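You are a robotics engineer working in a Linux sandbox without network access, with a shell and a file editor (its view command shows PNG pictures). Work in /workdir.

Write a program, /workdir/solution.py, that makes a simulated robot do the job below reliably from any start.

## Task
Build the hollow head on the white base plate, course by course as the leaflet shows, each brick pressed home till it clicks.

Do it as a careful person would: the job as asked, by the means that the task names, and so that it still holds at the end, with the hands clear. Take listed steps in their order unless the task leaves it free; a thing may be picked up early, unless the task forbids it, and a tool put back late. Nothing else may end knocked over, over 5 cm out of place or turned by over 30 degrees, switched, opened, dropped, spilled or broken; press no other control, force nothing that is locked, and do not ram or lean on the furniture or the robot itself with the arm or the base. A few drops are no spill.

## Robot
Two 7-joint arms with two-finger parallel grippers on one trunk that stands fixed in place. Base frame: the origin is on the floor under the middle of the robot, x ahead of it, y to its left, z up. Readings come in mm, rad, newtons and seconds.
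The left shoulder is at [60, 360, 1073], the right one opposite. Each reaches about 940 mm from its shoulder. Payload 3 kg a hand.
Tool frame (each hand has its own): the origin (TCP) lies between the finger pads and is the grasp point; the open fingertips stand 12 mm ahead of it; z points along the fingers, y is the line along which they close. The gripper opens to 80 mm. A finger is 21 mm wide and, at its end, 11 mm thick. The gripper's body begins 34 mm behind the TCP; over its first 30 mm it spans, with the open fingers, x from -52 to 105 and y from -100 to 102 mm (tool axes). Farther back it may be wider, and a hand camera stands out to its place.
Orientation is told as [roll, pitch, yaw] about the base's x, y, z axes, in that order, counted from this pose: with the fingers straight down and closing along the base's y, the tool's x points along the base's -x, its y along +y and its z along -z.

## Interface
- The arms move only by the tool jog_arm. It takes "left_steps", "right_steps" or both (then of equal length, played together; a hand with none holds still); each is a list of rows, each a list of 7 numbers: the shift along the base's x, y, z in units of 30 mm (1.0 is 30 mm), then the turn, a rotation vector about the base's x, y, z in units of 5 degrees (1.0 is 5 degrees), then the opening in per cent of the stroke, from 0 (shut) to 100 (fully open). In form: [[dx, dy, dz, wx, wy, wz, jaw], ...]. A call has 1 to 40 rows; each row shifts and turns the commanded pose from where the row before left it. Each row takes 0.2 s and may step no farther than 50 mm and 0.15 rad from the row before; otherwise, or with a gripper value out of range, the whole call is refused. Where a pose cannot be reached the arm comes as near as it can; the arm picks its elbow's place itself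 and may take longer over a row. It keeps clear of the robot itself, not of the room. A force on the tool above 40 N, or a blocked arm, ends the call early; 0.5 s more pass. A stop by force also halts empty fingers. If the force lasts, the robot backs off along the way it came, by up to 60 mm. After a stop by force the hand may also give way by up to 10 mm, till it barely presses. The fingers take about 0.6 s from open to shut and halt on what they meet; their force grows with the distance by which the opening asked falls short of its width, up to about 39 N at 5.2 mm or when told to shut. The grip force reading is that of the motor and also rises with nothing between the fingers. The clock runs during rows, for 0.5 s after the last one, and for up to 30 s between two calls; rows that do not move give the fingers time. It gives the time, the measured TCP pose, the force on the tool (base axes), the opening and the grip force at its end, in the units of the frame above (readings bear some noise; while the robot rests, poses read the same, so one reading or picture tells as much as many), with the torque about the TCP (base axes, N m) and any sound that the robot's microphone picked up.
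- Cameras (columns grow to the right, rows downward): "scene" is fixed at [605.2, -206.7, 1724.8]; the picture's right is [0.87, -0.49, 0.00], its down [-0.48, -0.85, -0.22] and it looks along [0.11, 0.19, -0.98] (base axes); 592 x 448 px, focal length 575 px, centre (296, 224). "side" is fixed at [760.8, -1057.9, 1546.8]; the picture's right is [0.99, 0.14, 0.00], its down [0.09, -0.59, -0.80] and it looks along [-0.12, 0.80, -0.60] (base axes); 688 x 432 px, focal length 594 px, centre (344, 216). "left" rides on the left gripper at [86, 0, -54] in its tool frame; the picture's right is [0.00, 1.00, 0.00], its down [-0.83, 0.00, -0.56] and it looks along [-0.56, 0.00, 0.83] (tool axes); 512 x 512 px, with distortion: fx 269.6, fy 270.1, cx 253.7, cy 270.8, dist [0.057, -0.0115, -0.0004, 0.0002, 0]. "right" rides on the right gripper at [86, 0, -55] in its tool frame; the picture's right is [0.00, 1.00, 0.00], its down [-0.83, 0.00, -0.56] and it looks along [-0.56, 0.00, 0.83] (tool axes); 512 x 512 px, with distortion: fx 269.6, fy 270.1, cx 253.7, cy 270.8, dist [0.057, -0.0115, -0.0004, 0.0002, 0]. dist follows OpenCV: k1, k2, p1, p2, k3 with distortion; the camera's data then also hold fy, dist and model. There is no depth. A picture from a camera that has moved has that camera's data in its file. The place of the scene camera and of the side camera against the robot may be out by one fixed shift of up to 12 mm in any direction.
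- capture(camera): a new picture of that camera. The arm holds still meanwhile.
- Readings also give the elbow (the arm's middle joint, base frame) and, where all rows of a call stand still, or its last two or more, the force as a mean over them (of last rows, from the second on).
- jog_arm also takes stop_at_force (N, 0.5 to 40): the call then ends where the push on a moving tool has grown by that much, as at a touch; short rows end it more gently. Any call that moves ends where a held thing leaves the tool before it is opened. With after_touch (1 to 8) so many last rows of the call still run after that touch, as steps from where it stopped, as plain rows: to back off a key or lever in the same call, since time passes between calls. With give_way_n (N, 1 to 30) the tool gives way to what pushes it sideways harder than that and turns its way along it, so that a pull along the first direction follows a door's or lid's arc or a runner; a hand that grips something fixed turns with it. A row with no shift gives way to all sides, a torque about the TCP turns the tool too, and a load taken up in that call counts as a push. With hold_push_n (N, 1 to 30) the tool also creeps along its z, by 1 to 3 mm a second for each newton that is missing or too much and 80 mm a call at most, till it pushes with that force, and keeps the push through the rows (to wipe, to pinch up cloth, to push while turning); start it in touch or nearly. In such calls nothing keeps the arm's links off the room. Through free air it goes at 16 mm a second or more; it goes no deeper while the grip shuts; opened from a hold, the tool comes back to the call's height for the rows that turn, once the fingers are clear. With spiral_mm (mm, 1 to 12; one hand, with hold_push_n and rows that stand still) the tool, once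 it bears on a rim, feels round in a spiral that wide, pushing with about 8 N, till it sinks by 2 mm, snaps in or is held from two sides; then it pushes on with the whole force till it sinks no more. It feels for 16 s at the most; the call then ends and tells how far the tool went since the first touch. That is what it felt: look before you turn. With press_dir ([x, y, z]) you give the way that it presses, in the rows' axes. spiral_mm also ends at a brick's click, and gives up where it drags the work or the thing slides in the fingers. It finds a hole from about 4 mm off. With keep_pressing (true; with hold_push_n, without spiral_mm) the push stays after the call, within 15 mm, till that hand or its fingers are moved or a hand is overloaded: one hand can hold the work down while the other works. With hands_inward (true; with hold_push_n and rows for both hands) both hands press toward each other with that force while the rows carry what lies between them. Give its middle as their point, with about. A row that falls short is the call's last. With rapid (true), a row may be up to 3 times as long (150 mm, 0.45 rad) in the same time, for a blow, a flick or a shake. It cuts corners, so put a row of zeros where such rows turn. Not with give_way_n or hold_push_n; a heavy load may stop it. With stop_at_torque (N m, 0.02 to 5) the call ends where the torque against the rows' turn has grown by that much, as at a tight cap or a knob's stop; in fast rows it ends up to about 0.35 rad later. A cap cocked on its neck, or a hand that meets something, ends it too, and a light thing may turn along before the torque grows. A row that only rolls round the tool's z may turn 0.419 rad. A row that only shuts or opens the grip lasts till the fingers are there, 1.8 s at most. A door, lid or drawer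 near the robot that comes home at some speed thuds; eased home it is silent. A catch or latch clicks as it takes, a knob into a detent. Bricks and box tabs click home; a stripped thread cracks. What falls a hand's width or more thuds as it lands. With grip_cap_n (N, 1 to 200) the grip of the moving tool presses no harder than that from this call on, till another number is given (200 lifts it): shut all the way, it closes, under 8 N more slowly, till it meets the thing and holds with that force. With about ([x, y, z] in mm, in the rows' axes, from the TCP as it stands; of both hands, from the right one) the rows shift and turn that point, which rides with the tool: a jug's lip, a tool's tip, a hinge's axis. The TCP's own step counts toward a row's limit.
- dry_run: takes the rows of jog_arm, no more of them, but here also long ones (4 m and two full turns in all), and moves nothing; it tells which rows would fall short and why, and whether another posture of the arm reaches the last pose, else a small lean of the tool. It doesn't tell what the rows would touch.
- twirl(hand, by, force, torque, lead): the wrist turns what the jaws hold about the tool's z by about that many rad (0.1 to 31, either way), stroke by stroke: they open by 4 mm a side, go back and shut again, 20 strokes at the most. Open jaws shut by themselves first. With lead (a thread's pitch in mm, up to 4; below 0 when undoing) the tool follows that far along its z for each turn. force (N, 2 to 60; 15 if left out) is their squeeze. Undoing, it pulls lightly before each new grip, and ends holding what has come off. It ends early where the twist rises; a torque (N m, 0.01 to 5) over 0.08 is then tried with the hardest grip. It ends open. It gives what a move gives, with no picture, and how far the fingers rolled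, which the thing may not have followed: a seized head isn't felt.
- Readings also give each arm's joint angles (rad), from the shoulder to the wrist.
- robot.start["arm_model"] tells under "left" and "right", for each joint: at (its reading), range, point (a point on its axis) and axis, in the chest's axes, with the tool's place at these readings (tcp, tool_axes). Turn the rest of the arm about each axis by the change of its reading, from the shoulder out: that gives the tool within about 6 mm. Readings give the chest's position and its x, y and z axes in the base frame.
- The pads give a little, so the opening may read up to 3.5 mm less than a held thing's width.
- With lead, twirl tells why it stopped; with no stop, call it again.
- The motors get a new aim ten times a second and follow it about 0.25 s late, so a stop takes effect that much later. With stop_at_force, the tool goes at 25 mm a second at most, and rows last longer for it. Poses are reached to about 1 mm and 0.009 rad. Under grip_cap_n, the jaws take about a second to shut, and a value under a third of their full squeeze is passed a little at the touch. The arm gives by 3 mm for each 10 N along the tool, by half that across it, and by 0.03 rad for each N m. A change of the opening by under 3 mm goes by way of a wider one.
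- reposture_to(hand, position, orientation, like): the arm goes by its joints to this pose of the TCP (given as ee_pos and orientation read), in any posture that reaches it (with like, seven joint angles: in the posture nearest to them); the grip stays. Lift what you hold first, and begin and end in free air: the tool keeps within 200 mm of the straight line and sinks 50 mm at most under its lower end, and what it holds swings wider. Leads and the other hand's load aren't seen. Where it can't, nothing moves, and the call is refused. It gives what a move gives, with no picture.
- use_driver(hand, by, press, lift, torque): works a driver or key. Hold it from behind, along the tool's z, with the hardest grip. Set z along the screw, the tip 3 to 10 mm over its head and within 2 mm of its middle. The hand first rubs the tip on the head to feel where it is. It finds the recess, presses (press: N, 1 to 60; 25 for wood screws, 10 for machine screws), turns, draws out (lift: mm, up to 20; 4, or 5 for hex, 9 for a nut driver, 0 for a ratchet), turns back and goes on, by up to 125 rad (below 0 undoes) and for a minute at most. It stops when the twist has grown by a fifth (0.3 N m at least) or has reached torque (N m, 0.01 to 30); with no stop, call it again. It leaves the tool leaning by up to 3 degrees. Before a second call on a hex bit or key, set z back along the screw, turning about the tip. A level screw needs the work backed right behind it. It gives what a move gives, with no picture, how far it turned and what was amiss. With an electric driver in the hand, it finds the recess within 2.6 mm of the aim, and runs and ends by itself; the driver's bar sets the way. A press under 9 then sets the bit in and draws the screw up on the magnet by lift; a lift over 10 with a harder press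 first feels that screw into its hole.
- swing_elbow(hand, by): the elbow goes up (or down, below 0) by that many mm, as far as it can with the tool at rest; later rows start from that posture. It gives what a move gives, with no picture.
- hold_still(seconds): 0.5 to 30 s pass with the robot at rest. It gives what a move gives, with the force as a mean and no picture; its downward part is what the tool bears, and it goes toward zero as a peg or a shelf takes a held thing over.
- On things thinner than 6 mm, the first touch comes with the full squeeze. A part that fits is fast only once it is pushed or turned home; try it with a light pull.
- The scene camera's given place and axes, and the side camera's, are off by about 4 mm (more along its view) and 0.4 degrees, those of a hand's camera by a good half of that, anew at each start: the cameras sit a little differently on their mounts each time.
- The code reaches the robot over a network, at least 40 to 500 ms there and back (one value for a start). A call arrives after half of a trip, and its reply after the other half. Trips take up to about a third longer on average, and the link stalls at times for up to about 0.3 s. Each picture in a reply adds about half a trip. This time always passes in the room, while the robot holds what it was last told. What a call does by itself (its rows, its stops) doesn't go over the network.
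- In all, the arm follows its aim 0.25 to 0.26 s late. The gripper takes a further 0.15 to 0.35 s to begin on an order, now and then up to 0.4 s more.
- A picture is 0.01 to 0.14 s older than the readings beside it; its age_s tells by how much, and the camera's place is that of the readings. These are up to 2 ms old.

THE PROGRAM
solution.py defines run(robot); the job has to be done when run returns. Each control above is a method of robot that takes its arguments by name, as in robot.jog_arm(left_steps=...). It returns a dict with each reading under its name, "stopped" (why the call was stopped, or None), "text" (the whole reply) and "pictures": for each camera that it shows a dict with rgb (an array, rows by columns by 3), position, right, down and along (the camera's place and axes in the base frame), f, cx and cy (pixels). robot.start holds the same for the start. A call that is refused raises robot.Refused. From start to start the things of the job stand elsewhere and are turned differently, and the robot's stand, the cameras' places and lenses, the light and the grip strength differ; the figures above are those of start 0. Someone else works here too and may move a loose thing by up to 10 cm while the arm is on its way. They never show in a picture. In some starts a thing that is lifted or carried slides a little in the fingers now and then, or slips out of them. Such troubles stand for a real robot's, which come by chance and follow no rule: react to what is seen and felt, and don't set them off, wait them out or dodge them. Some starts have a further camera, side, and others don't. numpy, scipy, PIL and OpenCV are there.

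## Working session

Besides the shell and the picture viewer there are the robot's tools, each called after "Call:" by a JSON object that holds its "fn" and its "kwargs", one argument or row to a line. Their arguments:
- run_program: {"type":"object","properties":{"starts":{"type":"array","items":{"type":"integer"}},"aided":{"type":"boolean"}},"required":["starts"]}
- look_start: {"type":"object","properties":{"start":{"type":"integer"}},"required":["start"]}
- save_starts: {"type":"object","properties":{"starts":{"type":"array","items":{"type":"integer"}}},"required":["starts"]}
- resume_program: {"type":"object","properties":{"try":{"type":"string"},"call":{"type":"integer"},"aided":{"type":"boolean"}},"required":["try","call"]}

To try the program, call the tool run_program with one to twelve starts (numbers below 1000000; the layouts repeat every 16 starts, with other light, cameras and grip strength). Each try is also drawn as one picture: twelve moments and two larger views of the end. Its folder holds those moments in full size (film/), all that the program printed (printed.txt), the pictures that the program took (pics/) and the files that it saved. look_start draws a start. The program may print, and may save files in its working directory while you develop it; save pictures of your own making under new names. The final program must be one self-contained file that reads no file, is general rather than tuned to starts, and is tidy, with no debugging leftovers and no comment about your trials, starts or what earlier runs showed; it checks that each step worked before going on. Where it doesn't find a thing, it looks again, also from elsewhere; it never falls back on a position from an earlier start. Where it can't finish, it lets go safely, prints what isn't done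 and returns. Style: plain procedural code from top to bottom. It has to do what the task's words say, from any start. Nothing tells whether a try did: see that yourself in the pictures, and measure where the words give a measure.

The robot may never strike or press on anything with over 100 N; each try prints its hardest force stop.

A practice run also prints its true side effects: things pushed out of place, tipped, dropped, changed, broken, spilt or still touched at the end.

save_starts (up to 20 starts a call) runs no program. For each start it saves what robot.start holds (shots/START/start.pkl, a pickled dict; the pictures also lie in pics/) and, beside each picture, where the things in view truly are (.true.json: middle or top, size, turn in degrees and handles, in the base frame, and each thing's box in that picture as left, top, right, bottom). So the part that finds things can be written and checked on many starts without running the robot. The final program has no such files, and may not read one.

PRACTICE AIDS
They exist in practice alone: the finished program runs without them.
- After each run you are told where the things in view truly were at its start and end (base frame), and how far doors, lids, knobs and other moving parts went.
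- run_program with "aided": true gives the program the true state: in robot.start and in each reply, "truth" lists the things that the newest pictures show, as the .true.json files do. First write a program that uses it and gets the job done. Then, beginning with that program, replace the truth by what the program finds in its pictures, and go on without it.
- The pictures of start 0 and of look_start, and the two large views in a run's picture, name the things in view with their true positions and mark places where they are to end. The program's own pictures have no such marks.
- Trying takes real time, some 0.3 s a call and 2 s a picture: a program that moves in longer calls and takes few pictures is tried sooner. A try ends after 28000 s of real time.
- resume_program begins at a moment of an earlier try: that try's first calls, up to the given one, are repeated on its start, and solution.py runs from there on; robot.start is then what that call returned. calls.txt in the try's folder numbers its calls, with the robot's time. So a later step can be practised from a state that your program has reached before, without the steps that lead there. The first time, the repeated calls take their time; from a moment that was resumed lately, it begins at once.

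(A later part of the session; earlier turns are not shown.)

```bash
cd /workdir/dev; ls; wc -l p*.py; cat p1_head.py
```

```text
e0.py
e1.py
ev.sh
lib.py
mk.py
mkx.py
old
p1_head.py
p2_vision.py
p3_motion.py
p4_find.py
p5_build.py
p9_dev.py
rect_leaf.py
show.py
st.py
t0.py
t1.py
t2.py
t3.py
t4.py
t5.py
t6.py
t7.py
t8.py
t9.py
truth.py
u1.py
u2.py
u3.py
u4.py
u5.py
u6.py
u7.py
u8.py
u9.py
v0.py
v1.py
x0.py
x1.py
xb.py
  145 p1_head.py
  279 p2_vision.py
  206 p3_motion.py
  195 p4_find.py
  396 p5_build.py
   56 p9_dev.py
 1277 total
"""Builds the hollow brick head of the leaflet on the white base plate.

The arm nearer to the plate builds. It calibrates its camera on the plate, picks each brick,
measures brick and plate in one picture, sets the brick on its studs and presses till it clicks.
Bricks that it cannot take as they lie are first brought to a free spot by either arm.

Lengths are in mm and angles in rad. Poses are 4 x 4 matrices, in the base frame unless told
otherwise. A brick's origin is the middle of its underside, the plate's the middle of its top face.
A hand's origin is its TCP, with z back along the fingers, y across them and the camera toward -x.
"""
import itertools
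from types import SimpleNamespace

import cv2
import numpy as np
from numpy.linalg import inv, norm
from scipy.ndimage import binary_fill_holes, gaussian_filter1d
from scipy.optimize import least_squares
from scipy.signal import find_peaks
from scipy.spatial.transform import Rotation

PITCH, COURSE, STUD, STUD_RADIUS = 8.0, 9.6, 1.7, 2.4
PLATE_HALF, PLATE_THICK = np.array([55.9, 47.9]), 3.2
LEAFLET_WIDE, LEAFLET_HIGH, LEAFLET_LEAN = 420.0, 297.0, np.radians(60)
HANDS = ("left", "right")
FINGERTIP, STROKE = 12.0, 80.0
WRIST_BACK, WRIST_ASIDE, ARM_LONG, ARM_SHORT = 207.0, 88.0, 714.0, 205.0
WRIST_MIDDLE, WRIST_PLAY = {"left": -np.pi / 4, "right": np.pi / 4}, np.radians(150)
CRUISE = 75.0                       # height of the TCP over the table on the way
LOW_GRIP, HIGH_GRIP = 15.5, 18.6    # heights of the TCP over a held brick's underside
GIVE = 0.55                         # mm by which the arm gives way to each newton from below
GAMMA = 2.8                         # undoes the cameras' tone curve, under which blur shifts an edge
CLOSE_GRAIN = 0.9                   # mm a pixel, up to which a brick counts as seen from close by

# Where the landings of a held brick are aimed, along it and across it from its seat.
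SEEK = [(0, 0)] * 8 + [(0.5, 0), (-0.5, 0), (0, 0.4), (0, -0.4), (0, 0), (0, 0)] * 2 + [(0.9, 0), (-0.9, 0)] * 2

# The leaflet's steps: step, colour, length in studs, course, middle in studs from the plate's
# middle (x to the right, y to the back), direction in degrees, and how far from its middle in that
# direction the brick is gripped, so that the fingers miss the bricks beside it.
PLAN = [SimpleNamespace(**dict(zip(("step", "colour", "length", "course", "x", "y", "way", "grip"), row))) for row in (
    (2, "yellow", 4, 0, 0, -3, 0, 0), (2, "black", 4, 0, 0, 3, 0, 0),
    (3, "black", 4, 0, -3, 0, 90, 0), (3, "black", 4, 0, 3, 0, 90, 0),
    (4, "black", 6, 1, -1, -3, 0, 6), (4, "black", 6, 1, 1, 3, 0, -6),
    (5, "black", 6, 1, -3, 1, 90, -8), (5, "black", 6, 1, 3, -1, 90, 8),
    (6, "black", 4, 2, 0, 3, 0, 0), (6, "black", 4, 2, -3, 0, 90, 0), (6, "black", 4, 2, 3, 0, 90, 0),
    (7, "yellow", 2, 2, -2, -3, 90, -4), (7, "yellow", 2, 2, 2, -3, 90, -4), (7, "black", 2, 2, 0, -3, 0, 0),
    (8, "black", 4, 3, 0, -3, 0, 0), (8, "black", 4, 3, 0, 3, 0, 0),
    (9, "yellow", 3, 3, -3.5, 0, 0, 0), (9, "yellow", 3, 3, 3.5, 0, 0, 0))]


class Trouble(Exception):
    """A step went wrong in a way that the program cannot mend."""


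# ---------------------------------------------------------------- geometry

def pose(position=(0, 0, 0), turn=(0, 0, 0)):
    matrix = np.eye(4)
    matrix[:3, :3] = cv2.Rodrigues(np.array(turn, float))[0]
    matrix[:3, 3] = position
    return matrix


def level(x, y, z, yaw=0.0):
    return pose((x, y, z), (0, 0, yaw))


def raised(matrix, by):
    return pose((0, 0, by)) @ matrix


def twist(six):
    return pose(six[:3], six[3:6])


def turn_of(matrix):
    return Rotation.from_matrix(matrix[:3, :3]).as_rotvec()


def yaw_of(matrix):
    return np.arctan2(-matrix[0, 1], matrix[1, 1])


def apart(first, second):
    return norm(first[:2, 3] - second[:2, 3])


def wrapped(angle, period=2 * np.pi):
    return (angle + period / 2) % period - period / 2


def put(matrix, points):
    return np.asarray(points, float) @ matrix[:3, :3].T + matrix[:3, 3]


def box(low, high):
    return np.array(list(itertools.product(*zip(low, high))), float)


def grid(*axes):
    return np.stack(np.meshgrid(*axes, indexing="ij"), -1).reshape(-1, len(axes)).astype(float)


def brick_half(length):
    return np.array([length * PITCH / 2 - 0.1, PITCH - 0.1])


def brick_corners(length):
    """Corners of the convex hull of a brick with its studs."""
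    half = brick_half(length)
    return np.vstack([box((*-half, 0), (*half, COURSE)), box((*-half + 2.2, COURSE), (*half - 2.2, COURSE + STUD))])


def seat_of(part):
    """Where a part of the plan belongs, in the plate's frame."""
    return level(part.x * PITCH, part.y * PITCH, part.course * COURSE, np.radians(part.way))


def built_solids(parts, plate):
    return [put(plate @ seat_of(part), brick_corners(part.length)) for part in parts]


def plate_solid(plate):
    return put(plate, box((*-PLATE_HALF, -PLATE_THICK), (*PLATE_HALF, STUD)))


def leaflet_solid(leaflet):
    back, up = LEAFLET_HIGH * np.cos(LEAFLET_LEAN), LEAFLET_HIGH * np.sin(LEAFLET_LEAN)
    section = [*np.linspace((-6, 0), (back - 6, up + 6), 8), (2 * back, 0)]
    return put(leaflet, [(x, y, z) for x in np.linspace(-1, 1, 15) * (LEAFLET_WIDE / 2 + 6) for y, z in section])


def finger_solids(opening):
    solids = []
    for side in (-1, 1):
        solids.append(box((-9, side * opening / 2, 1 - FINGERTIP), (9, side * (opening / 2 + 13), 6)))
        solids.append(box((-11, side * (opening / 2 + 3), 4), (11, side * (opening / 2 + 28), 40)))
    return solids


HAND_BODY = np.vstack([grid(np.linspace(-36, 52, 8), np.linspace(-102, 102, 17), (34, 110)),
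                       grid(np.linspace(-105, -48, 6), np.linspace(-28, 28, 5), (34, 110))])
```

```bash
cd /workdir/dev; cat p2_vision.py
```

```text
# ---------------------------------------------------------------- pictures

def make_view(picture):
    """A picture with its camera's pose, its lens and the maps that the searches share."""
    camera = pose(picture["position"])
    camera[:3, :3] = Rotation.from_matrix(np.c_[picture["right"], picture["down"], picture["along"]]).as_matrix()
    lens = np.r_[picture["f"], picture.get("fy", picture["f"]), picture["cx"], picture["cy"],
                 picture.get("dist", np.zeros(5))]
    rgb = np.asarray(picture["rgb"], np.float32)
    soft = np.log(cv2.GaussianBlur(rgb, (0, 0), 0.6) + 8)
    warmth = soft[..., 0] - soft[..., 2]
    counts, edges = np.histogram(warmth[soft[..., 0] > 4.2], bins=65, range=(0, 1.3))
    wood = edges[np.argmax(gaussian_filter1d(counts * (edges[:-1] - 0.2).clip(0), 4))]
    return SimpleNamespace(camera=camera, lens=lens, rgb=rgb, warmth=warmth, light=soft[..., 0], wood=wood, fingers=[])


def lens_map(lens, points):
    """Pixels of points given in the camera's axes."""
    fx, fy, cx, cy, k1, k2, p1, p2, k3 = lens
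    depth = np.maximum(points[..., 2], 5.0)
    x, y = points[..., 0] / depth, points[..., 1] / depth
    r2 = np.minimum(x * x + y * y, 2.5)
    gain = 1 + r2 * (k1 + r2 * (k2 + r2 * k3)) + 2 * (p2 * x + p1 * y)
    return np.stack([cx + fx * (x * gain + p2 * r2), cy + fy * (y * gain + p1 * r2)], -1)


def project(view, points):
    return lens_map(view.lens, put(inv(view.camera), points))


def on_level(view, pixels, z):
    """Where the rays through pixels meet the level plane at height z."""
    fx, fy, cx, cy = view.lens[:4]
    matrix = np.array([[fx, 0, cx], [0, fy, cy], [0, 0, 1]])
    flat = cv2.undistortPoints(np.asarray(pixels, float).reshape(-1, 1, 2), matrix, view.lens[4:])[:, 0]
    rays = np.c_[flat, np.ones(len(flat))] @ view.camera[:3, :3].T
    return view.camera[:3, 3] + rays * ((z - view.camera[2, 3]) / np.minimum(rays[:, 2:], -1e-3))


def grain_at(view, place):
    """The size of a pixel at a place."""
    return norm(place[:3, 3] - view.camera[:3, 3]) / view.lens[0]


def sample(image, pixels, method=cv2.INTER_LINEAR):
    """The image's values at pixels, 0 outside it."""
    pixels = np.asarray(pixels, np.float32)
    values = cv2.remap(image, pixels.reshape(-1, pixels.shape[-2], 2), None, method)
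    return values.reshape(pixels.shape[:-1] + image.shape[2:])


def open_part(view, solids=(), margin=0):
    """1 for the pixels that neither these solids nor the camera's own fingers hide, else 0."""
    mask = np.ones(view.warmth.shape, np.uint8)
    for corners in list(solids) + view.fingers:
        ahead = corners[put(inv(view.camera), corners)[:, 2] > 5]
        if len(ahead):
            cv2.fillConvexPoly(mask, cv2.convexHull((project(view, ahead) * 16).round().astype(np.int32)), 0, shift=4)
    return cv2.erode(mask, np.ones((2 * margin + 1, 2 * margin + 1)), borderValue=0).astype(np.float32)


def whiteness(view):
    """About 1 on white things, 0 on wood and on dark things."""
    wood = abs(view.warmth - view.wood) < 0.15
    bright = view.light > np.median(view.light[wood]) - 0.7 if wood.any() else True
    return (((view.wood - view.warmth - 0.1) / 0.2).clip(0, 1) * bright).astype(np.float32)


def search_plate(view, heights, solids=()):
    """Rough pose of the plate, as a white rectangle on a ground that is not white, or None."""
    white, seen = whiteness(view), open_part(view, solids)
    cell = 3.0
    xs, ys, near = np.arange(100, 1000, cell), np.arange(-800, 800, cell), np.arange(-32, 33) * cell
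    stamps = []
    for yaw in np.radians(np.arange(0, 180, 4)):
        local = put(level(0, 0, 0, -yaw), grid(near, near, [0]))[:, :2]
        beyond = (abs(local) - PLATE_HALF).max(1).reshape(len(near), -1)
        inner, outer = (beyond < -1) & (beyond > -12), (beyond > 1) & (beyond < 12)
        stamps.append((yaw, (inner / inner.sum() - outer / outer.sum()).astype(np.float32)))
    best, found = 0.55, None
    for z in heights:
        pixels = project(view, grid(xs, ys, [z])).reshape(len(xs), len(ys), 2)
        top = (sample(white, pixels) - 0.5) * sample(seen, pixels)
        for yaw, stamp in stamps:
            _, score, _, (j, i) = cv2.minMaxLoc(cv2.matchTemplate(top, stamp, cv2.TM_CCORR))
            if score > best:
                best, found = score, level(xs[i + 32], ys[j + 32], z, yaw)
    return found


def search_leaflet(views, plate):
    """Pose of the middle of the leaflet's foot (x along it, y into the leaflet), or None."""
    slope = np.array([0, np.cos(LEAFLET_LEAN), np.sin(LEAFLET_LEAN)])
    across, up = np.linspace(-0.47, 0.47, 12) * LEAFLET_WIDE, np.linspace(0.08, 0.9, 6) * LEAFLET_HIGH

    def rim(margin):
        points = [(a, -margin) for a in across] + [(s * (LEAFLET_WIDE / 2 + margin), b) for s in (-1, 1) for b in up]
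        return np.array([(a, 0, -1) + b * slope for a, b in points])

    def stands(trials, points):
        cos, sin = np.cos(trials[:, :1]), np.sin(trials[:, :1])
        x, y = points[:, 0] + trials[:, 1:2], points[:, 1] + trials[:, 2:3]
        return np.stack([cos * x - sin * y, sin * x + cos * y, points[:, 2] + 0 * x], -1) + plate[:3, 3]

    maps = [(view, cv2.morphologyEx(whiteness(view), cv2.MORPH_CLOSE, np.ones((5, 5))),
             (abs(view.warmth - view.wood) < 0.25).astype(np.float32)) for view in views]
    trials = grid(np.radians(np.arange(0, 360, 5)), np.arange(-400, 401, 30), np.arange(40, 460, 15))
    for margin, step in ((16, 1.0), (10, 0.4), (6, 0.2), (5, 0.1)):
        score = np.zeros(len(trials))
        for view, white, wood in maps:
            for part in np.array_split(np.arange(len(trials)), len(trials) // 20000 + 1):
                score[part] += (sample(white, project(view, stands(trials[part], rim(-margin))))
                                * sample(wood, project(view, stands(trials[part], rim(margin))))).mean(1)
        best = trials[np.argsort(-score)[:6]]
        nearby = np.linspace(-1, 1, 7) * step
        trials = (best[:, None] + grid(nearby * 0.07, nearby * 30, nearby * 15)).reshape(-1, 3)
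    if score.max() < 0.4:
        return None
    return level(*stands(best[:1], np.array([[0, 0, -PLATE_THICK]]))[0, 0], best[0, 0])


def fit_outline(view, outline, rim, corners, middle):
    """Slides and turns a convex thing on its level till it fills an outline that lacks a rim of so many pixels.

    Gives its pose and the misfit in pixels.
    """
    angles = np.arange(32) * np.pi / 16
    ways = np.c_[np.cos(angles), np.sin(angles)]
    reach = (outline @ ways.T).max(0) + rim
    yaws = np.radians(np.arange(0, 180, 6))
    for spread in (6, 3, 0):
        shapes = np.array([put(level(*middle, yaw), corners) for yaw in yaws])
        gaps = reach - (project(view, shapes) @ ways.T).max(1)
        here, *beside = project(view, middle + np.array([(0, 0, 0), (1, 0, 0), (0, 1, 0)]))
        effects = np.c_[ways @ (beside - here).T, np.ones(len(ways))]
        cures = np.linalg.lstsq(effects, gaps.T, rcond=None)[0].T
        cures[:, 2] = cures[:, 2].clip(-0.7, 0.7)
        misfits = np.sqrt(((gaps - cures @ effects.T) ** 2).mean(1))
        best = misfits.argmin()
        middle, yaw = middle + (*cures[best, :2], 0), yaws[best]
        yaws = yaw + np.radians(np.linspace(-spread, spread, 9))
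    return level(*middle, yaw), misfits[best]


def blobs_of(mask, size):
    """The solid patches of a mask, with gaps and lines under this size left out."""
    disc = cv2.getStructuringElement(cv2.MORPH_ELLIPSE if size > 3 else cv2.MORPH_RECT, (size, size))
    mask = binary_fill_holes(cv2.morphologyEx(mask.astype(np.uint8), cv2.MORPH_CLOSE, disc))
    mask = cv2.morphologyEx(mask.astype(np.uint8), cv2.MORPH_OPEN, np.ones((min(size, 5), min(size, 5))))
    count, labels, stats, _ = cv2.connectedComponentsWithStats(mask)
    return [labels == label for label in range(1, count) if 25 < stats[label, cv2.CC_STAT_AREA] < 30000]


def sharp_edges(view):
    soft = np.log(cv2.GaussianBlur(view.rgb, (0, 0), 0.8) + 20)
    slopes = [(125 * cv2.Sobel(soft, -1, *way)).astype(np.int16) for way in ((1, 0), (0, 1))]
    return cv2.Canny(*slopes, 60, 120, L2gradient=True) > 0


def search_bricks(view, table, solids=()):
    """The bricks that lie on bare wood in a picture.

    From close by, their sharp edges show them best, since glare and mirrored wood spoil their colours.
    """
    seen, inside = open_part(view, solids) > 0, open_part(view, solids, 1) > 0
    wood = ((abs(view.warmth - view.wood) < 0.2) & (view.light > 3.9) & seen).astype(np.float32)
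    weight = cv2.GaussianBlur(wood, (0, 0), 12) + 1e-4
    warmer = view.warmth - (cv2.GaussianBlur(view.warmth * wood, (0, 0), 12) + 1e-4 * view.wood) / weight
    lighter = view.light - (cv2.GaussianBlur(view.light * wood, (0, 0), 12) + 1e-4 * 5) / weight
    bare = (abs(view.warmth - view.wood) < 0.14) & (view.light > np.average(view.light, weights=wood + 1e-9) - 0.9)
    black = (warmer < -0.25) | ((lighter < -0.85) & (warmer < 0.25))
    yellow = (warmer > 0.27) & (lighter > -1.1)
    edged = sharp_edges(view) | (cv2.erode((yellow | (warmer < -0.25)).astype(np.uint8), np.ones((3, 3))) > 0)
    fits = []
    for mask, size, rim, coarsest in ((edged, 7, 0, CLOSE_GRAIN), (edged, 3, 0, CLOSE_GRAIN),
                                      (black, 3, 1.5, 2.6), (yellow, 3, 0.4, 2.6)):
        for blob in blobs_of(mask & seen, size):
            outline = cv2.convexHull(cv2.findNonZero(blob.astype(np.uint8)))[:, 0].astype(np.float32)
            middle, sides, _ = cv2.minAreaRect(on_level(view, outline, table + COURSE / 2)[:, :2].astype(np.float32))
            inner, outer = (cv2.dilate(blob.astype(np.uint8), np.ones((wide, wide))) for wide in (5, 11))
            grain = grain_at(view, pose((*middle, table)))
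            if (min(sides) < 9 or max(sides) > 90 or grain > coarsest or not inside[blob].all()
                    or bare[outer > inner].mean() < 0.5 or blob.sum() < 0.75 * cv2.contourArea(outline)):
                if VERB and grain < .7 and abs(outline.mean(0) - 260).max() < 50: print("reject", size, rim, sides, inside[blob].all(), bare[outer > inner].mean(), blob.sum() / cv2.contourArea(outline))  #DBG
                continue
            colour = "yellow" if yellow[blob].mean() > 0.4 * black[blob].mean() else "black"
            for length in {part.length for part in PLAN if part.colour == colour}:
                place, misfit = fit_outline(view, outline, rim, brick_corners(length), np.r_[middle, table])
                if VERB and grain < .7 and misfit < 3: print("fit", size, rim, colour, length, misfit)  #DBG
                if misfit < 1.2:
                    fits.append(SimpleNamespace(colour=colour, length=length, pose=place, grain=grain, misfit=misfit))
                    fits[-1].kind = (size, rim)  #DBG
    bricks = []
    for fit in sorted(fits, key=lambda fit: (-fit.length * (fit.grain < CLOSE_GRAIN), fit.misfit)):
        if all(apart(fit.pose, brick.pose) > 14 for brick in bricks):
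            bricks.append(fit)
    return bricks


VERB = 0  #DBG
def find_edges(view, seen, marks, ridges, reach):
    """Looks across each mark for a step down in the blue, or for a dark line where ridges says so.

    A mark is a point, a point beside it along the edge and one on the edge's dark side. Gives the pixels
    found, the directions across the edges, and which marks are in sight and which were found.
    """
    middle, along, outside = np.moveaxis(project(view, marks), 1, 0)
    along = (along - middle) / norm(along - middle, axis=1, keepdims=True)
    across = np.c_[along[:, 1], -along[:, 0]]
    across *= np.sign((across * (outside - middle)).sum(1, keepdims=True))
    steps = np.arange(-reach - 3, reach + 3.01, 0.25)
    lines = middle[:, None] + across[:, None] * steps[:, None]
    values = sum(sample(view.rgb, lines + side * along[:, None], cv2.INTER_CUBIC)[..., 2] for side in (-1, 0, 1)) / 3
    strength = np.where(ridges[:, None], 16 * gaussian_filter1d(values, 4, order=2),
                        -4 * gaussian_filter1d(values, 3, order=1)) / (values.mean(1, keepdims=True) + 10)
    peak = strength[:, 12:-12].argmax(1) + 12
    before, top, after = (strength[np.arange(len(peak)), peak + shift] for shift in (-1, 0, 1))
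    offset = steps[peak] + 0.125 * (before - after) / np.minimum(before - 2 * top + after, -1e-9)
    pixels = middle + across * offset[:, None]
    in_sight = np.minimum(sample(seen, middle), sample(seen, pixels)) > 0.99
    return pixels, across, in_sight, in_sight & (top > np.maximum(before, after)) & (top > 0.02)


def plate_marks(eye):
    """Marks on the plate's four sides (kinds 0 to 3) and on the shaded flanks of its studs (kind 4)."""
    marks, kinds = [], []
    for kind, (axis, side) in enumerate(itertools.product((0, 1), (-1, 1))):
        along, out = np.eye(3)[axis], side * np.eye(3)[1 - axis]
        for length in np.arange(2 - PLATE_HALF[axis], PLATE_HALF[axis] - 1, 2):
            point = length * along + PLATE_HALF[1 - axis] * out
            marks.append((point, point + 0.1 * along, point + 0.1 * out))
            kinds.append(kind)
    for stud in grid(np.arange(-6.5, 7) * PITCH, np.arange(-5.5, 6) * PITCH, [STUD / 2]):
        for angle in np.arctan2(eye[1] - stud[1], eye[0] - stud[0]) + np.radians((-50, 0, 50)):
            out = np.array([np.cos(angle), np.sin(angle), 0])
            point = stud + STUD_RADIUS * out
            marks.append((point, point + 0.1 * np.array([-out[1], out[0], 0]), point + 0.1 * out))
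            kinds.append(4)
    return np.array(marks), np.array(kinds)


def fit_plate(view, start, slack, built=(), solids=()):
    """Exact pose of the plate and the edges that gave it, or None. slack tells how far each freedom is in doubt."""
    change = np.zeros(6)
    for reach in (14, 6, 2.5, 1.5):
        place = start @ twist(change)
        marks, kinds = plate_marks(put(inv(place), view.camera[:3, 3]))
        seen = open_part(view, built_solids(built, place) + list(solids), 5)
        pixels, across, in_sight, found = find_edges(view, seen, put(place, marks), kinds == 4, reach)
        found &= (kinds < 4) | (reach < 2)
        if found.sum() < 30:
            return None

        def misfit(trial):
            gaps = ((project(view, put(start @ twist(trial), marks[:, 0])) - pixels) * across).sum(1)
            return np.r_[gaps[found], 0.3 * trial / slack]

        change = least_squares(misfit, change, loss="cauchy", f_scale=max(0.25, reach / 6), x_scale=slack).x
    good = found.copy()
    good[found] = abs(misfit(change)[:-6]) < 0.8
    shares = [good[kinds == kind].sum() / max(in_sight[kinds == kind].sum(), 12) for kind in range(5)]
    print("   plate", change[:3], change[3:] * 1e3, np.array(shares), good.sum(), misfit(change)[:-6][good[found]].std().round(2))  #DBG
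    if sorted(shares[:4])[1] < 0.4 or shares[4] < 0.3:
        return None
    return SimpleNamespace(pose=start @ twist(change), points=marks[good, 0], pixels=pixels[good],
                           across=across[good], studs=kinds[good] == 4)


def near_end(view, place, length):
    """How far along itself a held brick lies from a pose, by the lower edge of its near end, or None."""
    shifts = np.arange(3.5, -3.5, -0.04)
    points = grid(shifts - brick_half(length)[0], np.linspace(-5, 5, 21), [0]).reshape(len(shifts), -1, 3)
    colours = np.median(sample(view.rgb, project(view, put(place, points)), cv2.INTER_CUBIC), axis=1)
    light = (colours.clip(0) / colours.max()) ** GAMMA
    slope = norm(gaussian_filter1d(light, 8, axis=0, order=1, mode="nearest"), axis=1) / 0.04
    peaks = find_peaks(slope, height=max(0.5 * slope.max(), 0.15))[0]
    return shifts[peaks[0]] if len(peaks) else None
```

```bash
cd /workdir/dev; cat p3_motion.py p4_find.py
```

```text
# ---------------------------------------------------------------- room for the hands

def box_gaps(points, place, half, low, high):
    """Distances of points from a box that stands on a pose; below 0 inside it."""
    local = put(inv(place), points)
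    beyond = np.maximum((*-half, low) - local, local - (*half, high))
    return norm(beyond.clip(0), axis=1) + np.minimum(beyond.max(1), 0)


def thing_gaps(job, points, but=None):
    """Distances of points from the plate, the model and the loose bricks."""
    bricks = [(brick.pose, brick.length) for brick in job.loose if brick is not but]
    bricks += [(job.plate @ seat_of(part), part.length) for part in job.built]
    return np.min([box_gaps(points, job.plate, PLATE_HALF, -PLATE_THICK, STUD)]
                  + [box_gaps(points, place, brick_half(length), 0, COURSE + STUD) for place, length in bricks], 0)


def leaflet_gap(job, points):
    if job.leaflet is None:
        return np.inf
    x, y, z = put(inv(job.leaflet), points).T
    sin, cos = np.sin(LEAFLET_LEAN), np.cos(LEAFLET_LEAN)
    return np.max([abs(x) - LEAFLET_WIDE / 2, z * cos - y * sin, z - LEAFLET_HIGH * sin, y - LEAFLET_HIGH], 0).min()


def bearing(job, hand, place):
    """The direction from the shoulder to a place."""
    x, y = place[:2, 3] - job.shoulder[hand][:2]
    return np.arctan2(y, x)


def wrist_turn(job, hand, place):
    """How far the last joint is from the middle of its range."""
    return wrapped(yaw_of(place) - bearing(job, hand, place) - WRIST_MIDDLE[hand])


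def leeway(job, hand, place):
    """How far a hand's pose is from the limits of the arm and from the leaflet; below 0 where it won't do."""
    shoulder = job.shoulder[hand]
    inward = put(inv(place), shoulder)[:2]
    wrist = put(place, (*inward * WRIST_ASIDE / norm(inward), WRIST_BACK))
    stretch = norm(wrist - shoulder)
    arm = np.vstack([put(place, grid([0], [0], (130, WRIST_BACK))), np.linspace(wrist, shoulder, 8)])
    return min(ARM_LONG - stretch, stretch - ARM_SHORT, 100 * (WRIST_PLAY - abs(wrist_turn(job, hand, place))),
               leaflet_gap(job, put(place, HAND_BODY)) - 10, leaflet_gap(job, arm) - 80)


def seat_leeway(job, hand, plate):
    """The least leeway of a hand over the seats that are still empty, with the plate at this pose."""
    return min(max(min(leeway(job, hand, plate @ seat_of(part) @ level(0, 0, height, turn))
                       for height in (LOW_GRIP, CRUISE - part.course * COURSE)) for turn in (0, np.pi))
               for part in PLAN[len(job.built):])


def finger_room(job, place, opening, but):
    """How near a hand comes to the table and to the things on it, on its way down to a pose."""
    xs, inner = np.linspace(-10.5, 10.5, 5), opening / 2
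    tip = grid(xs, inner + np.array([0, 5.5, 11]), (-FINGERTIP, -4, 4))
    shank = grid(xs, inner + np.array([11, 19, 27]), (8, 18, 28))
    points = put(place, np.vstack([tip, shank, tip * (1, -1, 1), shank * (1, -1, 1), HAND_BODY]))
    return min(thing_gaps(job, points, but).min(), points[:, 2].min() - job.table)


# ---------------------------------------------------------------- moving

def tool(job, hand):
    """A hand's measured pose."""
    return pose(job.reading[hand + "_ee_pos"], Rotation.from_euler("xyz", job.reading[hand + "_orientation"]).as_rotvec())


def force(job, hand):
    return np.array(job.reading.get(hand + "_mean force", job.reading[hand + "_ft_force"]))


def jog(job, hand, steps, rests=0, **options):
    """Plays steps of shift and turn, then rests for some rows; tells whether nothing stopped them."""
    jaw = 100 * job.opening[hand] / STROKE
    if len(steps):
        job.aim.pop(hand, None)
    rows = [[*step[:3] / 30, *np.degrees(step[3:]) / 5, jaw] for step in list(steps) + [np.zeros(6)] * rests]
    for first in range(0, len(rows), 40):
        job.reading = job.robot.jog_arm(**{hand + "_steps": np.array(rows[first:first + 40]).tolist()}, **options)
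        job.clicks += "click" in str(job.reading.get("heard"))
        if job.reading["stopped"] or job.reading.get("heard"): print("   !", job.reading["stopped"], job.reading.get("heard"))  #DBG
        if job.reading["stopped"]:
            return False
    return True


def step_between(start, goal):
    return np.r_[goal[:3, 3] - start[:3, 3], turn_of(goal @ inv(start))]


def way_between(job, hand, start, goal, stride=40.0):
    """Poses on the straight way to a goal, turned the way round that the wrist allows."""
    ends = np.array([np.r_[place[:3, 3], bearing(job, hand, place) + WRIST_MIDDLE[hand] + wrist_turn(job, hand, place),
                           turn_of(level(0, 0, 0, -yaw_of(place)) @ place)] for place in (start, goal)])
    change = ends[1] - ends[0]
    count = int(max(norm(change[:3]) / stride, norm(change[3:]) / 0.135)) + 1
    return [level(*state[:4]) @ pose(turn=state[4:]) for state in np.linspace(*ends, count + 1)[1:]]


def follow(job, hand, poses, rests=0, **options):
    """Moves through poses; tells whether the hand arrived.

    Steps count from the commanded pose, which the hand may have missed by some millimetres.
    """
    steps = [step_between(*pair) for pair in zip([job.aim.get(hand, tool(job, hand))] + poses, poses)]
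    free = jog(job, hand, steps, rests, **options)
    left = step_between(tool(job, hand), poses[-1])
    if norm(left[:3]) > 3 or norm(left[3:]) > 0.03: print("   short", left, job.reading["text"][:400] if free and norm(left) > 8 else "")  #DBG
    if not free or norm(left[:3]) > 10 or norm(left[3:]) > 0.08:
        return False
    job.aim[hand] = poses[-1]
    return True


def lift(job, hand):
    """Goes straight up till the hand is clear of the model."""
    here = tool(job, hand)
    follow(job, hand, way_between(job, hand, here, raised(here, max(job.table + CRUISE - here[2, 3], 0)), 20))


def feel_to(job, hand, goal):
    """Goes slowly to a goal and stops at a touch; tells whether it arrived."""
    return follow(job, hand, way_between(job, hand, tool(job, hand), goal, 5), stop_at_force=6)


def travel(job, hand, goal):
    """Goes to a goal over the model and round the leaflet, and comes to rest; tells whether it arrived."""
    here = tool(job, hand)
    start, end = (raised(place, max(job.table + CRUISE - place[2, 3], 0)) for place in (here, goal))
    needed = min(0, leeway(job, hand, start), leeway(job, hand, end)) - 2
    away = -job.leaflet[:3, 1] if job.leaflet is not None else np.zeros(3)
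    for back, up, inward in sorted(itertools.product((0, 70, 150), (0, 110, 230), (0, 100)), key=sum):
        corners = [start]
        for place in (start, end) if back + up + inward else ():
            outward = level(0, 0, 0, bearing(job, hand, place))[:3, 0]
            height = max(job.table + CRUISE + up - place[2, 3], 0)
            corners.append(pose(back * away - inward * outward + (0, 0, height)) @ place)
        corners.append(end)
        legs = [way_between(job, hand, *pair) for pair in zip(corners, corners[1:])]
        if all(leeway(job, hand, place) > needed for leg in legs for place in leg):
            if len(legs) > 1: print("   detour", back, up, inward)  #DBG
            if start[2, 3] - here[2, 3] > 3:
                legs.insert(0, way_between(job, hand, here, start, 20))
            if end[2, 3] - goal[2, 3] > 3:
                legs.append(way_between(job, hand, end, goal, 20))
            return follow(job, hand, [place for leg in legs for place in leg + leg[-1:]], 1)
    print("   no way", goal[:3, 3], needed)  #DBG
    return False


def settle(job, hand, goal, within):
    """Nudges the hand till it stands on a goal, which the arm alone reaches to about a millimetre."""
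    for count in range(14):
        left = step_between(tool(job, hand), goal)
        if norm(left[:2]) < within + 0.02 * count and abs(left[2]) < 0.6 and norm(left[3:]) < 0.007:
            break
        if not jog(job, hand, [0.7 * left], 1):
            break
    print("   settled", count, left[:3], left[3:] * 1e3)  #DBG


def set_jaws(job, hand, opening):
    job.opening[hand] = opening
    jog(job, hand, [], 3)
    return job.reading[hand + "_opening"]


def park(job, hand):
    """Takes a hand up beside its shoulder, out of the other's way and out of the scene camera's view."""
    goal = pose(job.shoulder[hand] + (280, 130 if hand == "left" else -130, 40))
    for _ in range(4):
        if norm(step_between(tool(job, hand), goal)[:3]) < 25:
            return
        travel(job, hand, goal)
    raise Trouble(f"the {hand} arm could not be moved out of the way")


def press(job, hand, most):
    """Pushes down by steps till a click or till this force, and eases off again; tells whether it clicked.

    An arm under load creeps away from its shoulder and tips, so the steps lean against that.
    """
    clicks, start = job.clicks, tool(job, hand)
    outward = level(0, 0, 0, bearing(job, hand, start))[:2, 0]
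    gone = np.zeros(6)
    first = felt = force(job, hand)
    while job.clicks == clicks and felt[2] < most - 1.2 and gone[2] > -28:
        depth = min(4.0, 0.8 * GIVE * (most - felt[2]))
        lean = -depth * outward * (0.3 if felt[2] > 1.2 else 0.15)
        step = np.r_[lean + 0.15 * felt[:2], -depth, step_between(tool(job, hand), start)[3:]]
        free = jog(job, hand, [step / 2] * 2, 3)
        gone, felt = gone + step, force(job, hand)
        print("    press", gone[:3], put(inv(job.goal), tool(job, hand)[:3, 3]), step_between(job.goal, tool(job, hand))[3:] * 1e3, felt)  #DBG
        if not free:
            return job.clicks > clicks
    back = gone * (start[2, 3] - tool(job, hand)[2, 3] + gone[2] - GIVE * first[2]) / min(gone[2], -1)
    jog(job, hand, [-back / 3] * 3, 3)
    if force(job, hand)[2] > 1.5:
        jog(job, hand, [np.array([0, 0, GIVE * force(job, hand)[2], 0, 0, 0])], 2)
    print("    eased", put(inv(job.goal), tool(job, hand)[:3, 3]), force(job, hand))  #DBG
    return job.clicks > clicks


# ---------------------------------------------------------------- finding things

def look(job, camera):
    view = make_view(job.robot.capture(camera=camera)["pictures"][camera])
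    if camera in HANDS:
        place = tool(job, camera)
        view.fingers = [put(place, solid) for solid in finger_solids(job.reading[camera + "_opening"])]
        if camera == job.hand and job.mount is not None:
            view.camera, view.lens = place @ job.mount, job.lens
    else:
        view.camera = pose(job.shifts.get(camera, (0, 0, 0))) @ view.camera
    return view


def fixed_cameras(job):
    return [camera for camera in ("scene", "side") if camera in job.robot.start["pictures"]]


def note_bricks(job, view):
    """Brings the list of loose bricks up to date with a picture."""
    solids = [plate_solid(job.plate), leaflet_solid(job.leaflet)] + built_solids(job.built, job.plate)
    seen = [brick for brick in search_bricks(view, job.table, solids) if apart(brick.pose, job.plate) < 600]
    clear = open_part(view, solids, 4)
    for old in list(job.loose):
        again = [brick for brick in seen
                 if brick.colour == old.colour and apart(brick.pose, old.pose) < 10 + 4 * max(old.grain, brick.grain)]
        grain = grain_at(view, old.pose)
        if again and grain > max(old.grain, CLOSE_GRAIN):
            seen = [brick for brick in seen if brick is not again[0]]
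        elif again or (grain < CLOSE_GRAIN and sample(clear, project(view, put(old.pose, brick_corners(old.length)))).all()):
            job.loose = [brick for brick in job.loose if brick is not old]
    job.loose += seen


def note_room(job, views):
    """Finds the leaflet in the fixed cameras' pictures, once the plate has shown how far each of them is out."""
    for camera, view in views.items():
        plate = search_plate(view, [job.plate[2, 3]])
        if plate is not None and apart(plate, job.plate) < 35:
            shift = job.plate[:3, 3] - plate[:3, 3]
            job.shifts[camera] = job.shifts.get(camera, 0) + shift
            view.camera = pose(shift) @ view.camera
    job.leaflet = search_leaflet(list(views.values()), job.plate)
    if job.leaflet is None:
        raise Trouble("the leaflet was not found")
    print("leaflet", job.leaflet[:3, 3], np.degrees(yaw_of(job.leaflet)).round(1), job.shifts)  #DBG


def set_plate(job, plate):
    """Takes a new pose of the plate, which looks the same half a turn round."""
    if job.plate is not None and abs(wrapped(yaw_of(plate) - yaw_of(job.plate))) > np.pi / 2:
        plate = plate @ level(0, 0, 0, np.pi)
    job.plate, job.table = plate, plate[2, 3] - PLATE_THICK


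def view_pose(job, ahead, height, yaw, tilt=0.0, aside=0.0):
    """A pose of the builder from which its camera sees the plate."""
    return level(*job.plate[:3, 3], yaw) @ pose(turn=(0, tilt, 0)) @ pose((ahead, aside, height))


def search_from(job, height, heights):
    """Looks for the plate with the builder's camera from well above where it was; gives the picture or None."""
    for turn in (0, 1.2, -1.2):
        place = view_pose(job, 10, height, bearing(job, job.hand, job.plate) + turn)
        if leeway(job, job.hand, place) > 0 and reach_with(job, job.hand, place):
            view = look(job, job.hand)
            plate = search_plate(view, heights)
            print("search plate", None if plate is None else (plate[:3, 3], np.degrees(yaw_of(plate))))  #DBG
            if plate is not None:
                set_plate(job, plate)
                return view
    return None


def adjust_camera(job, shots, mount, lens):
    """Fits the camera's place on the hand, its lens and the plate's pose to all pictures of the plate so far."""
    slack = np.r_[[3] * 3, [0.008] * 3, 0.015, 3, 3, [30] * 3, 0.3, 0.3, 0.3]

    def unpack(change):
        return (mount @ twist(change[:6]), lens + np.r_[lens[:2] * change[6], change[7:9], np.zeros(5)],
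                job.plate @ level(*change[9:13]))

    def misfit(change):
        new_mount, new_lens, plate = unpack(change)
        gaps = [((lens_map(new_lens, put(inv(place @ new_mount) @ plate, edges.points)) - edges.pixels)
                 * edges.across).sum(1) + np.where(edges.studs, *change[13:]) for place, edges in shots]
        return np.concatenate(gaps + [2 * change / slack])

    fit = least_squares(misfit, np.zeros(len(slack)), x_scale=slack)
    job.mount, job.lens, plate = unpack(fit.x)
    set_plate(job, plate)
    print("  adjust", fit.x[:3], fit.x[3:6] * 1e3, fit.x[6] * 100, fit.x[7:9], fit.x[13:], plate[:3, 3], np.degrees(yaw_of(plate)).round(2), fit.fun.std().round(3))  #DBG
    return fit.fun.std()


def calibrate(job):
    """Looks at the plate from several sides with the builder's camera; tells whether the pictures agree."""
    job.mount = None
    view = search_from(job, 150, job.plate[2, 3] + np.arange(-30, 31, 5))
    if view is None:
        return False
    mount, lens = inv(tool(job, job.hand)) @ view.camera, view.lens
    shots, facing = [], bearing(job, job.hand, job.plate)
    for ahead, height, turn, tilt in ((30, 110, 0, 0), (20, 80, 0, -20), (50, 72, -40, 0), (0, 35, -80, 0), (20, 80, -80, 20),
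                                      (20, 80, 0, 20), (0, 35, 20, 0), (50, 72, 80, 0), (20, 80, 80, -20)):
        place = view_pose(job, ahead, height, facing + np.radians(turn), np.radians(tilt))
        if leeway(job, job.hand, place) < 0 or not travel(job, job.hand, place):
            continue
        view = look(job, job.hand)
        edges = fit_plate(view, job.plate, np.array([5, 5, 5, 0.02, 0.02, 0.1]), solids=[leaflet_solid(job.leaflet)])
        if edges is None:
            continue
        shots.append((tool(job, job.hand), edges))
        if adjust_camera(job, shots, mount, lens) > 0.8:
            return False
    return len(shots) >= 4


def survey(job):
    """Finds the plate, the leaflet and the bricks, chooses the builder and calibrates its camera."""
    for _ in range(3):
        for hand in HANDS:
            park(job, hand)
        views = {camera: look(job, camera) for camera in fixed_cameras(job)}
        for view in itertools.chain(views.values(), (look(job, hand) for hand in HANDS)):
            plate = search_plate(view, job.shoulder["left"][2] - np.arange(180, 480, 25))
            if plate is not None:
                break
        else:
            continue
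        set_plate(job, plate)
        job.hand = max(HANDS, key=lambda hand: min(seat_leeway(job, hand, plate), 60)
                       - norm(plate[:2, 3] - job.shoulder[hand][:2]) / 100)
        if search_from(job, 310, plate[2, 3] + np.arange(-60, 61, 10)) is None:
            continue
        note_room(job, views)
        if calibrate(job):
            note_room(job, views)
            if job.plate[:3, 1] @ job.leaflet[:3, 1] < 0:
                job.plate = job.plate @ level(0, 0, 0, np.pi)
            note_bricks(job, views["scene"])
            places = np.vstack([plate_solid(job.plate)] + [brick.pose[:3, 3] for brick in job.loose])
            job.ground = cv2.convexHull(places[:, :2].astype(np.float32))[:, 0]
            return
    raise Trouble("the base plate was not found")


def listed(job, part):
    """The loose bricks of a part's kind, those near the plate first."""
    bricks = [brick for brick in job.loose if (brick.colour, brick.length) == (part.colour, part.length)]
    return sorted(bricks, key=lambda brick: apart(brick.pose, job.plate))


def inspect(job, brick, hand, above):
    """Looks at a listed brick from close by, from more sides if need be; gives it as it really lies, or None."""
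    job.loose = [other for other in job.loose if other is not brick]
    for turn in (0, 1, -1, 2, -2, 3):
        place = brick.pose @ level(0, 0, 0, turn) @ inv(brick.pose) @ above
        if leeway(job, hand, place) > 0 and reach_with(job, hand, place):
            note_bricks(job, look(job, hand))
            for other in job.loose:
                if other.grain < CLOSE_GRAIN and apart(other.pose, brick.pose) < 20:
                    print("  seen", other.colour, other.length, other.pose[:2, 3], np.degrees(yaw_of(other.pose)).round(1), round(other.misfit, 2))  #DBG
                    return other
            print("   not there")  #DBG
    return None


def search(job, part):
    """Looks for a brick with the fixed cameras, then with the hands' at others of its colour and round the plate."""
    for hand in HANDS:
        park(job, hand)
    for camera in fixed_cameras(job):
        note_bricks(job, look(job, camera))
    alike = sorted((brick for brick in job.loose if brick.colour == part.colour), key=lambda brick: -brick.grain)
    front = level(*job.plate[:3, 3], yaw_of(job.leaflet))
    spots = [(brick.pose, 100) for brick in alike]
    spots += [(front @ pose((x, y, 0)), 150)
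              for x, y in ((0, 0), (-170, 0), (-320, 0), (-240, 140), (0, 130), (240, 140), (320, 0), (170, 0))]
    for spot, height in spots:
        if listed(job, part):
            return
        for back, hand in itertools.product((0, 70, 140), sorted(HANDS, key=lambda hand: hand != job.hand)):
            place = level(*spot[:3, 3], bearing(job, hand, spot)) @ pose((-back, 0, height))
            if leeway(job, hand, place) > 0 and reach_with(job, hand, place):
                note_bricks(job, look(job, hand))
                break


def reach_with(job, hand, goal):
    """Travels with one hand, once the other is out of the way."""
    park(job, HANDS[1 - HANDS.index(hand)])
    return travel(job, hand, goal)
```

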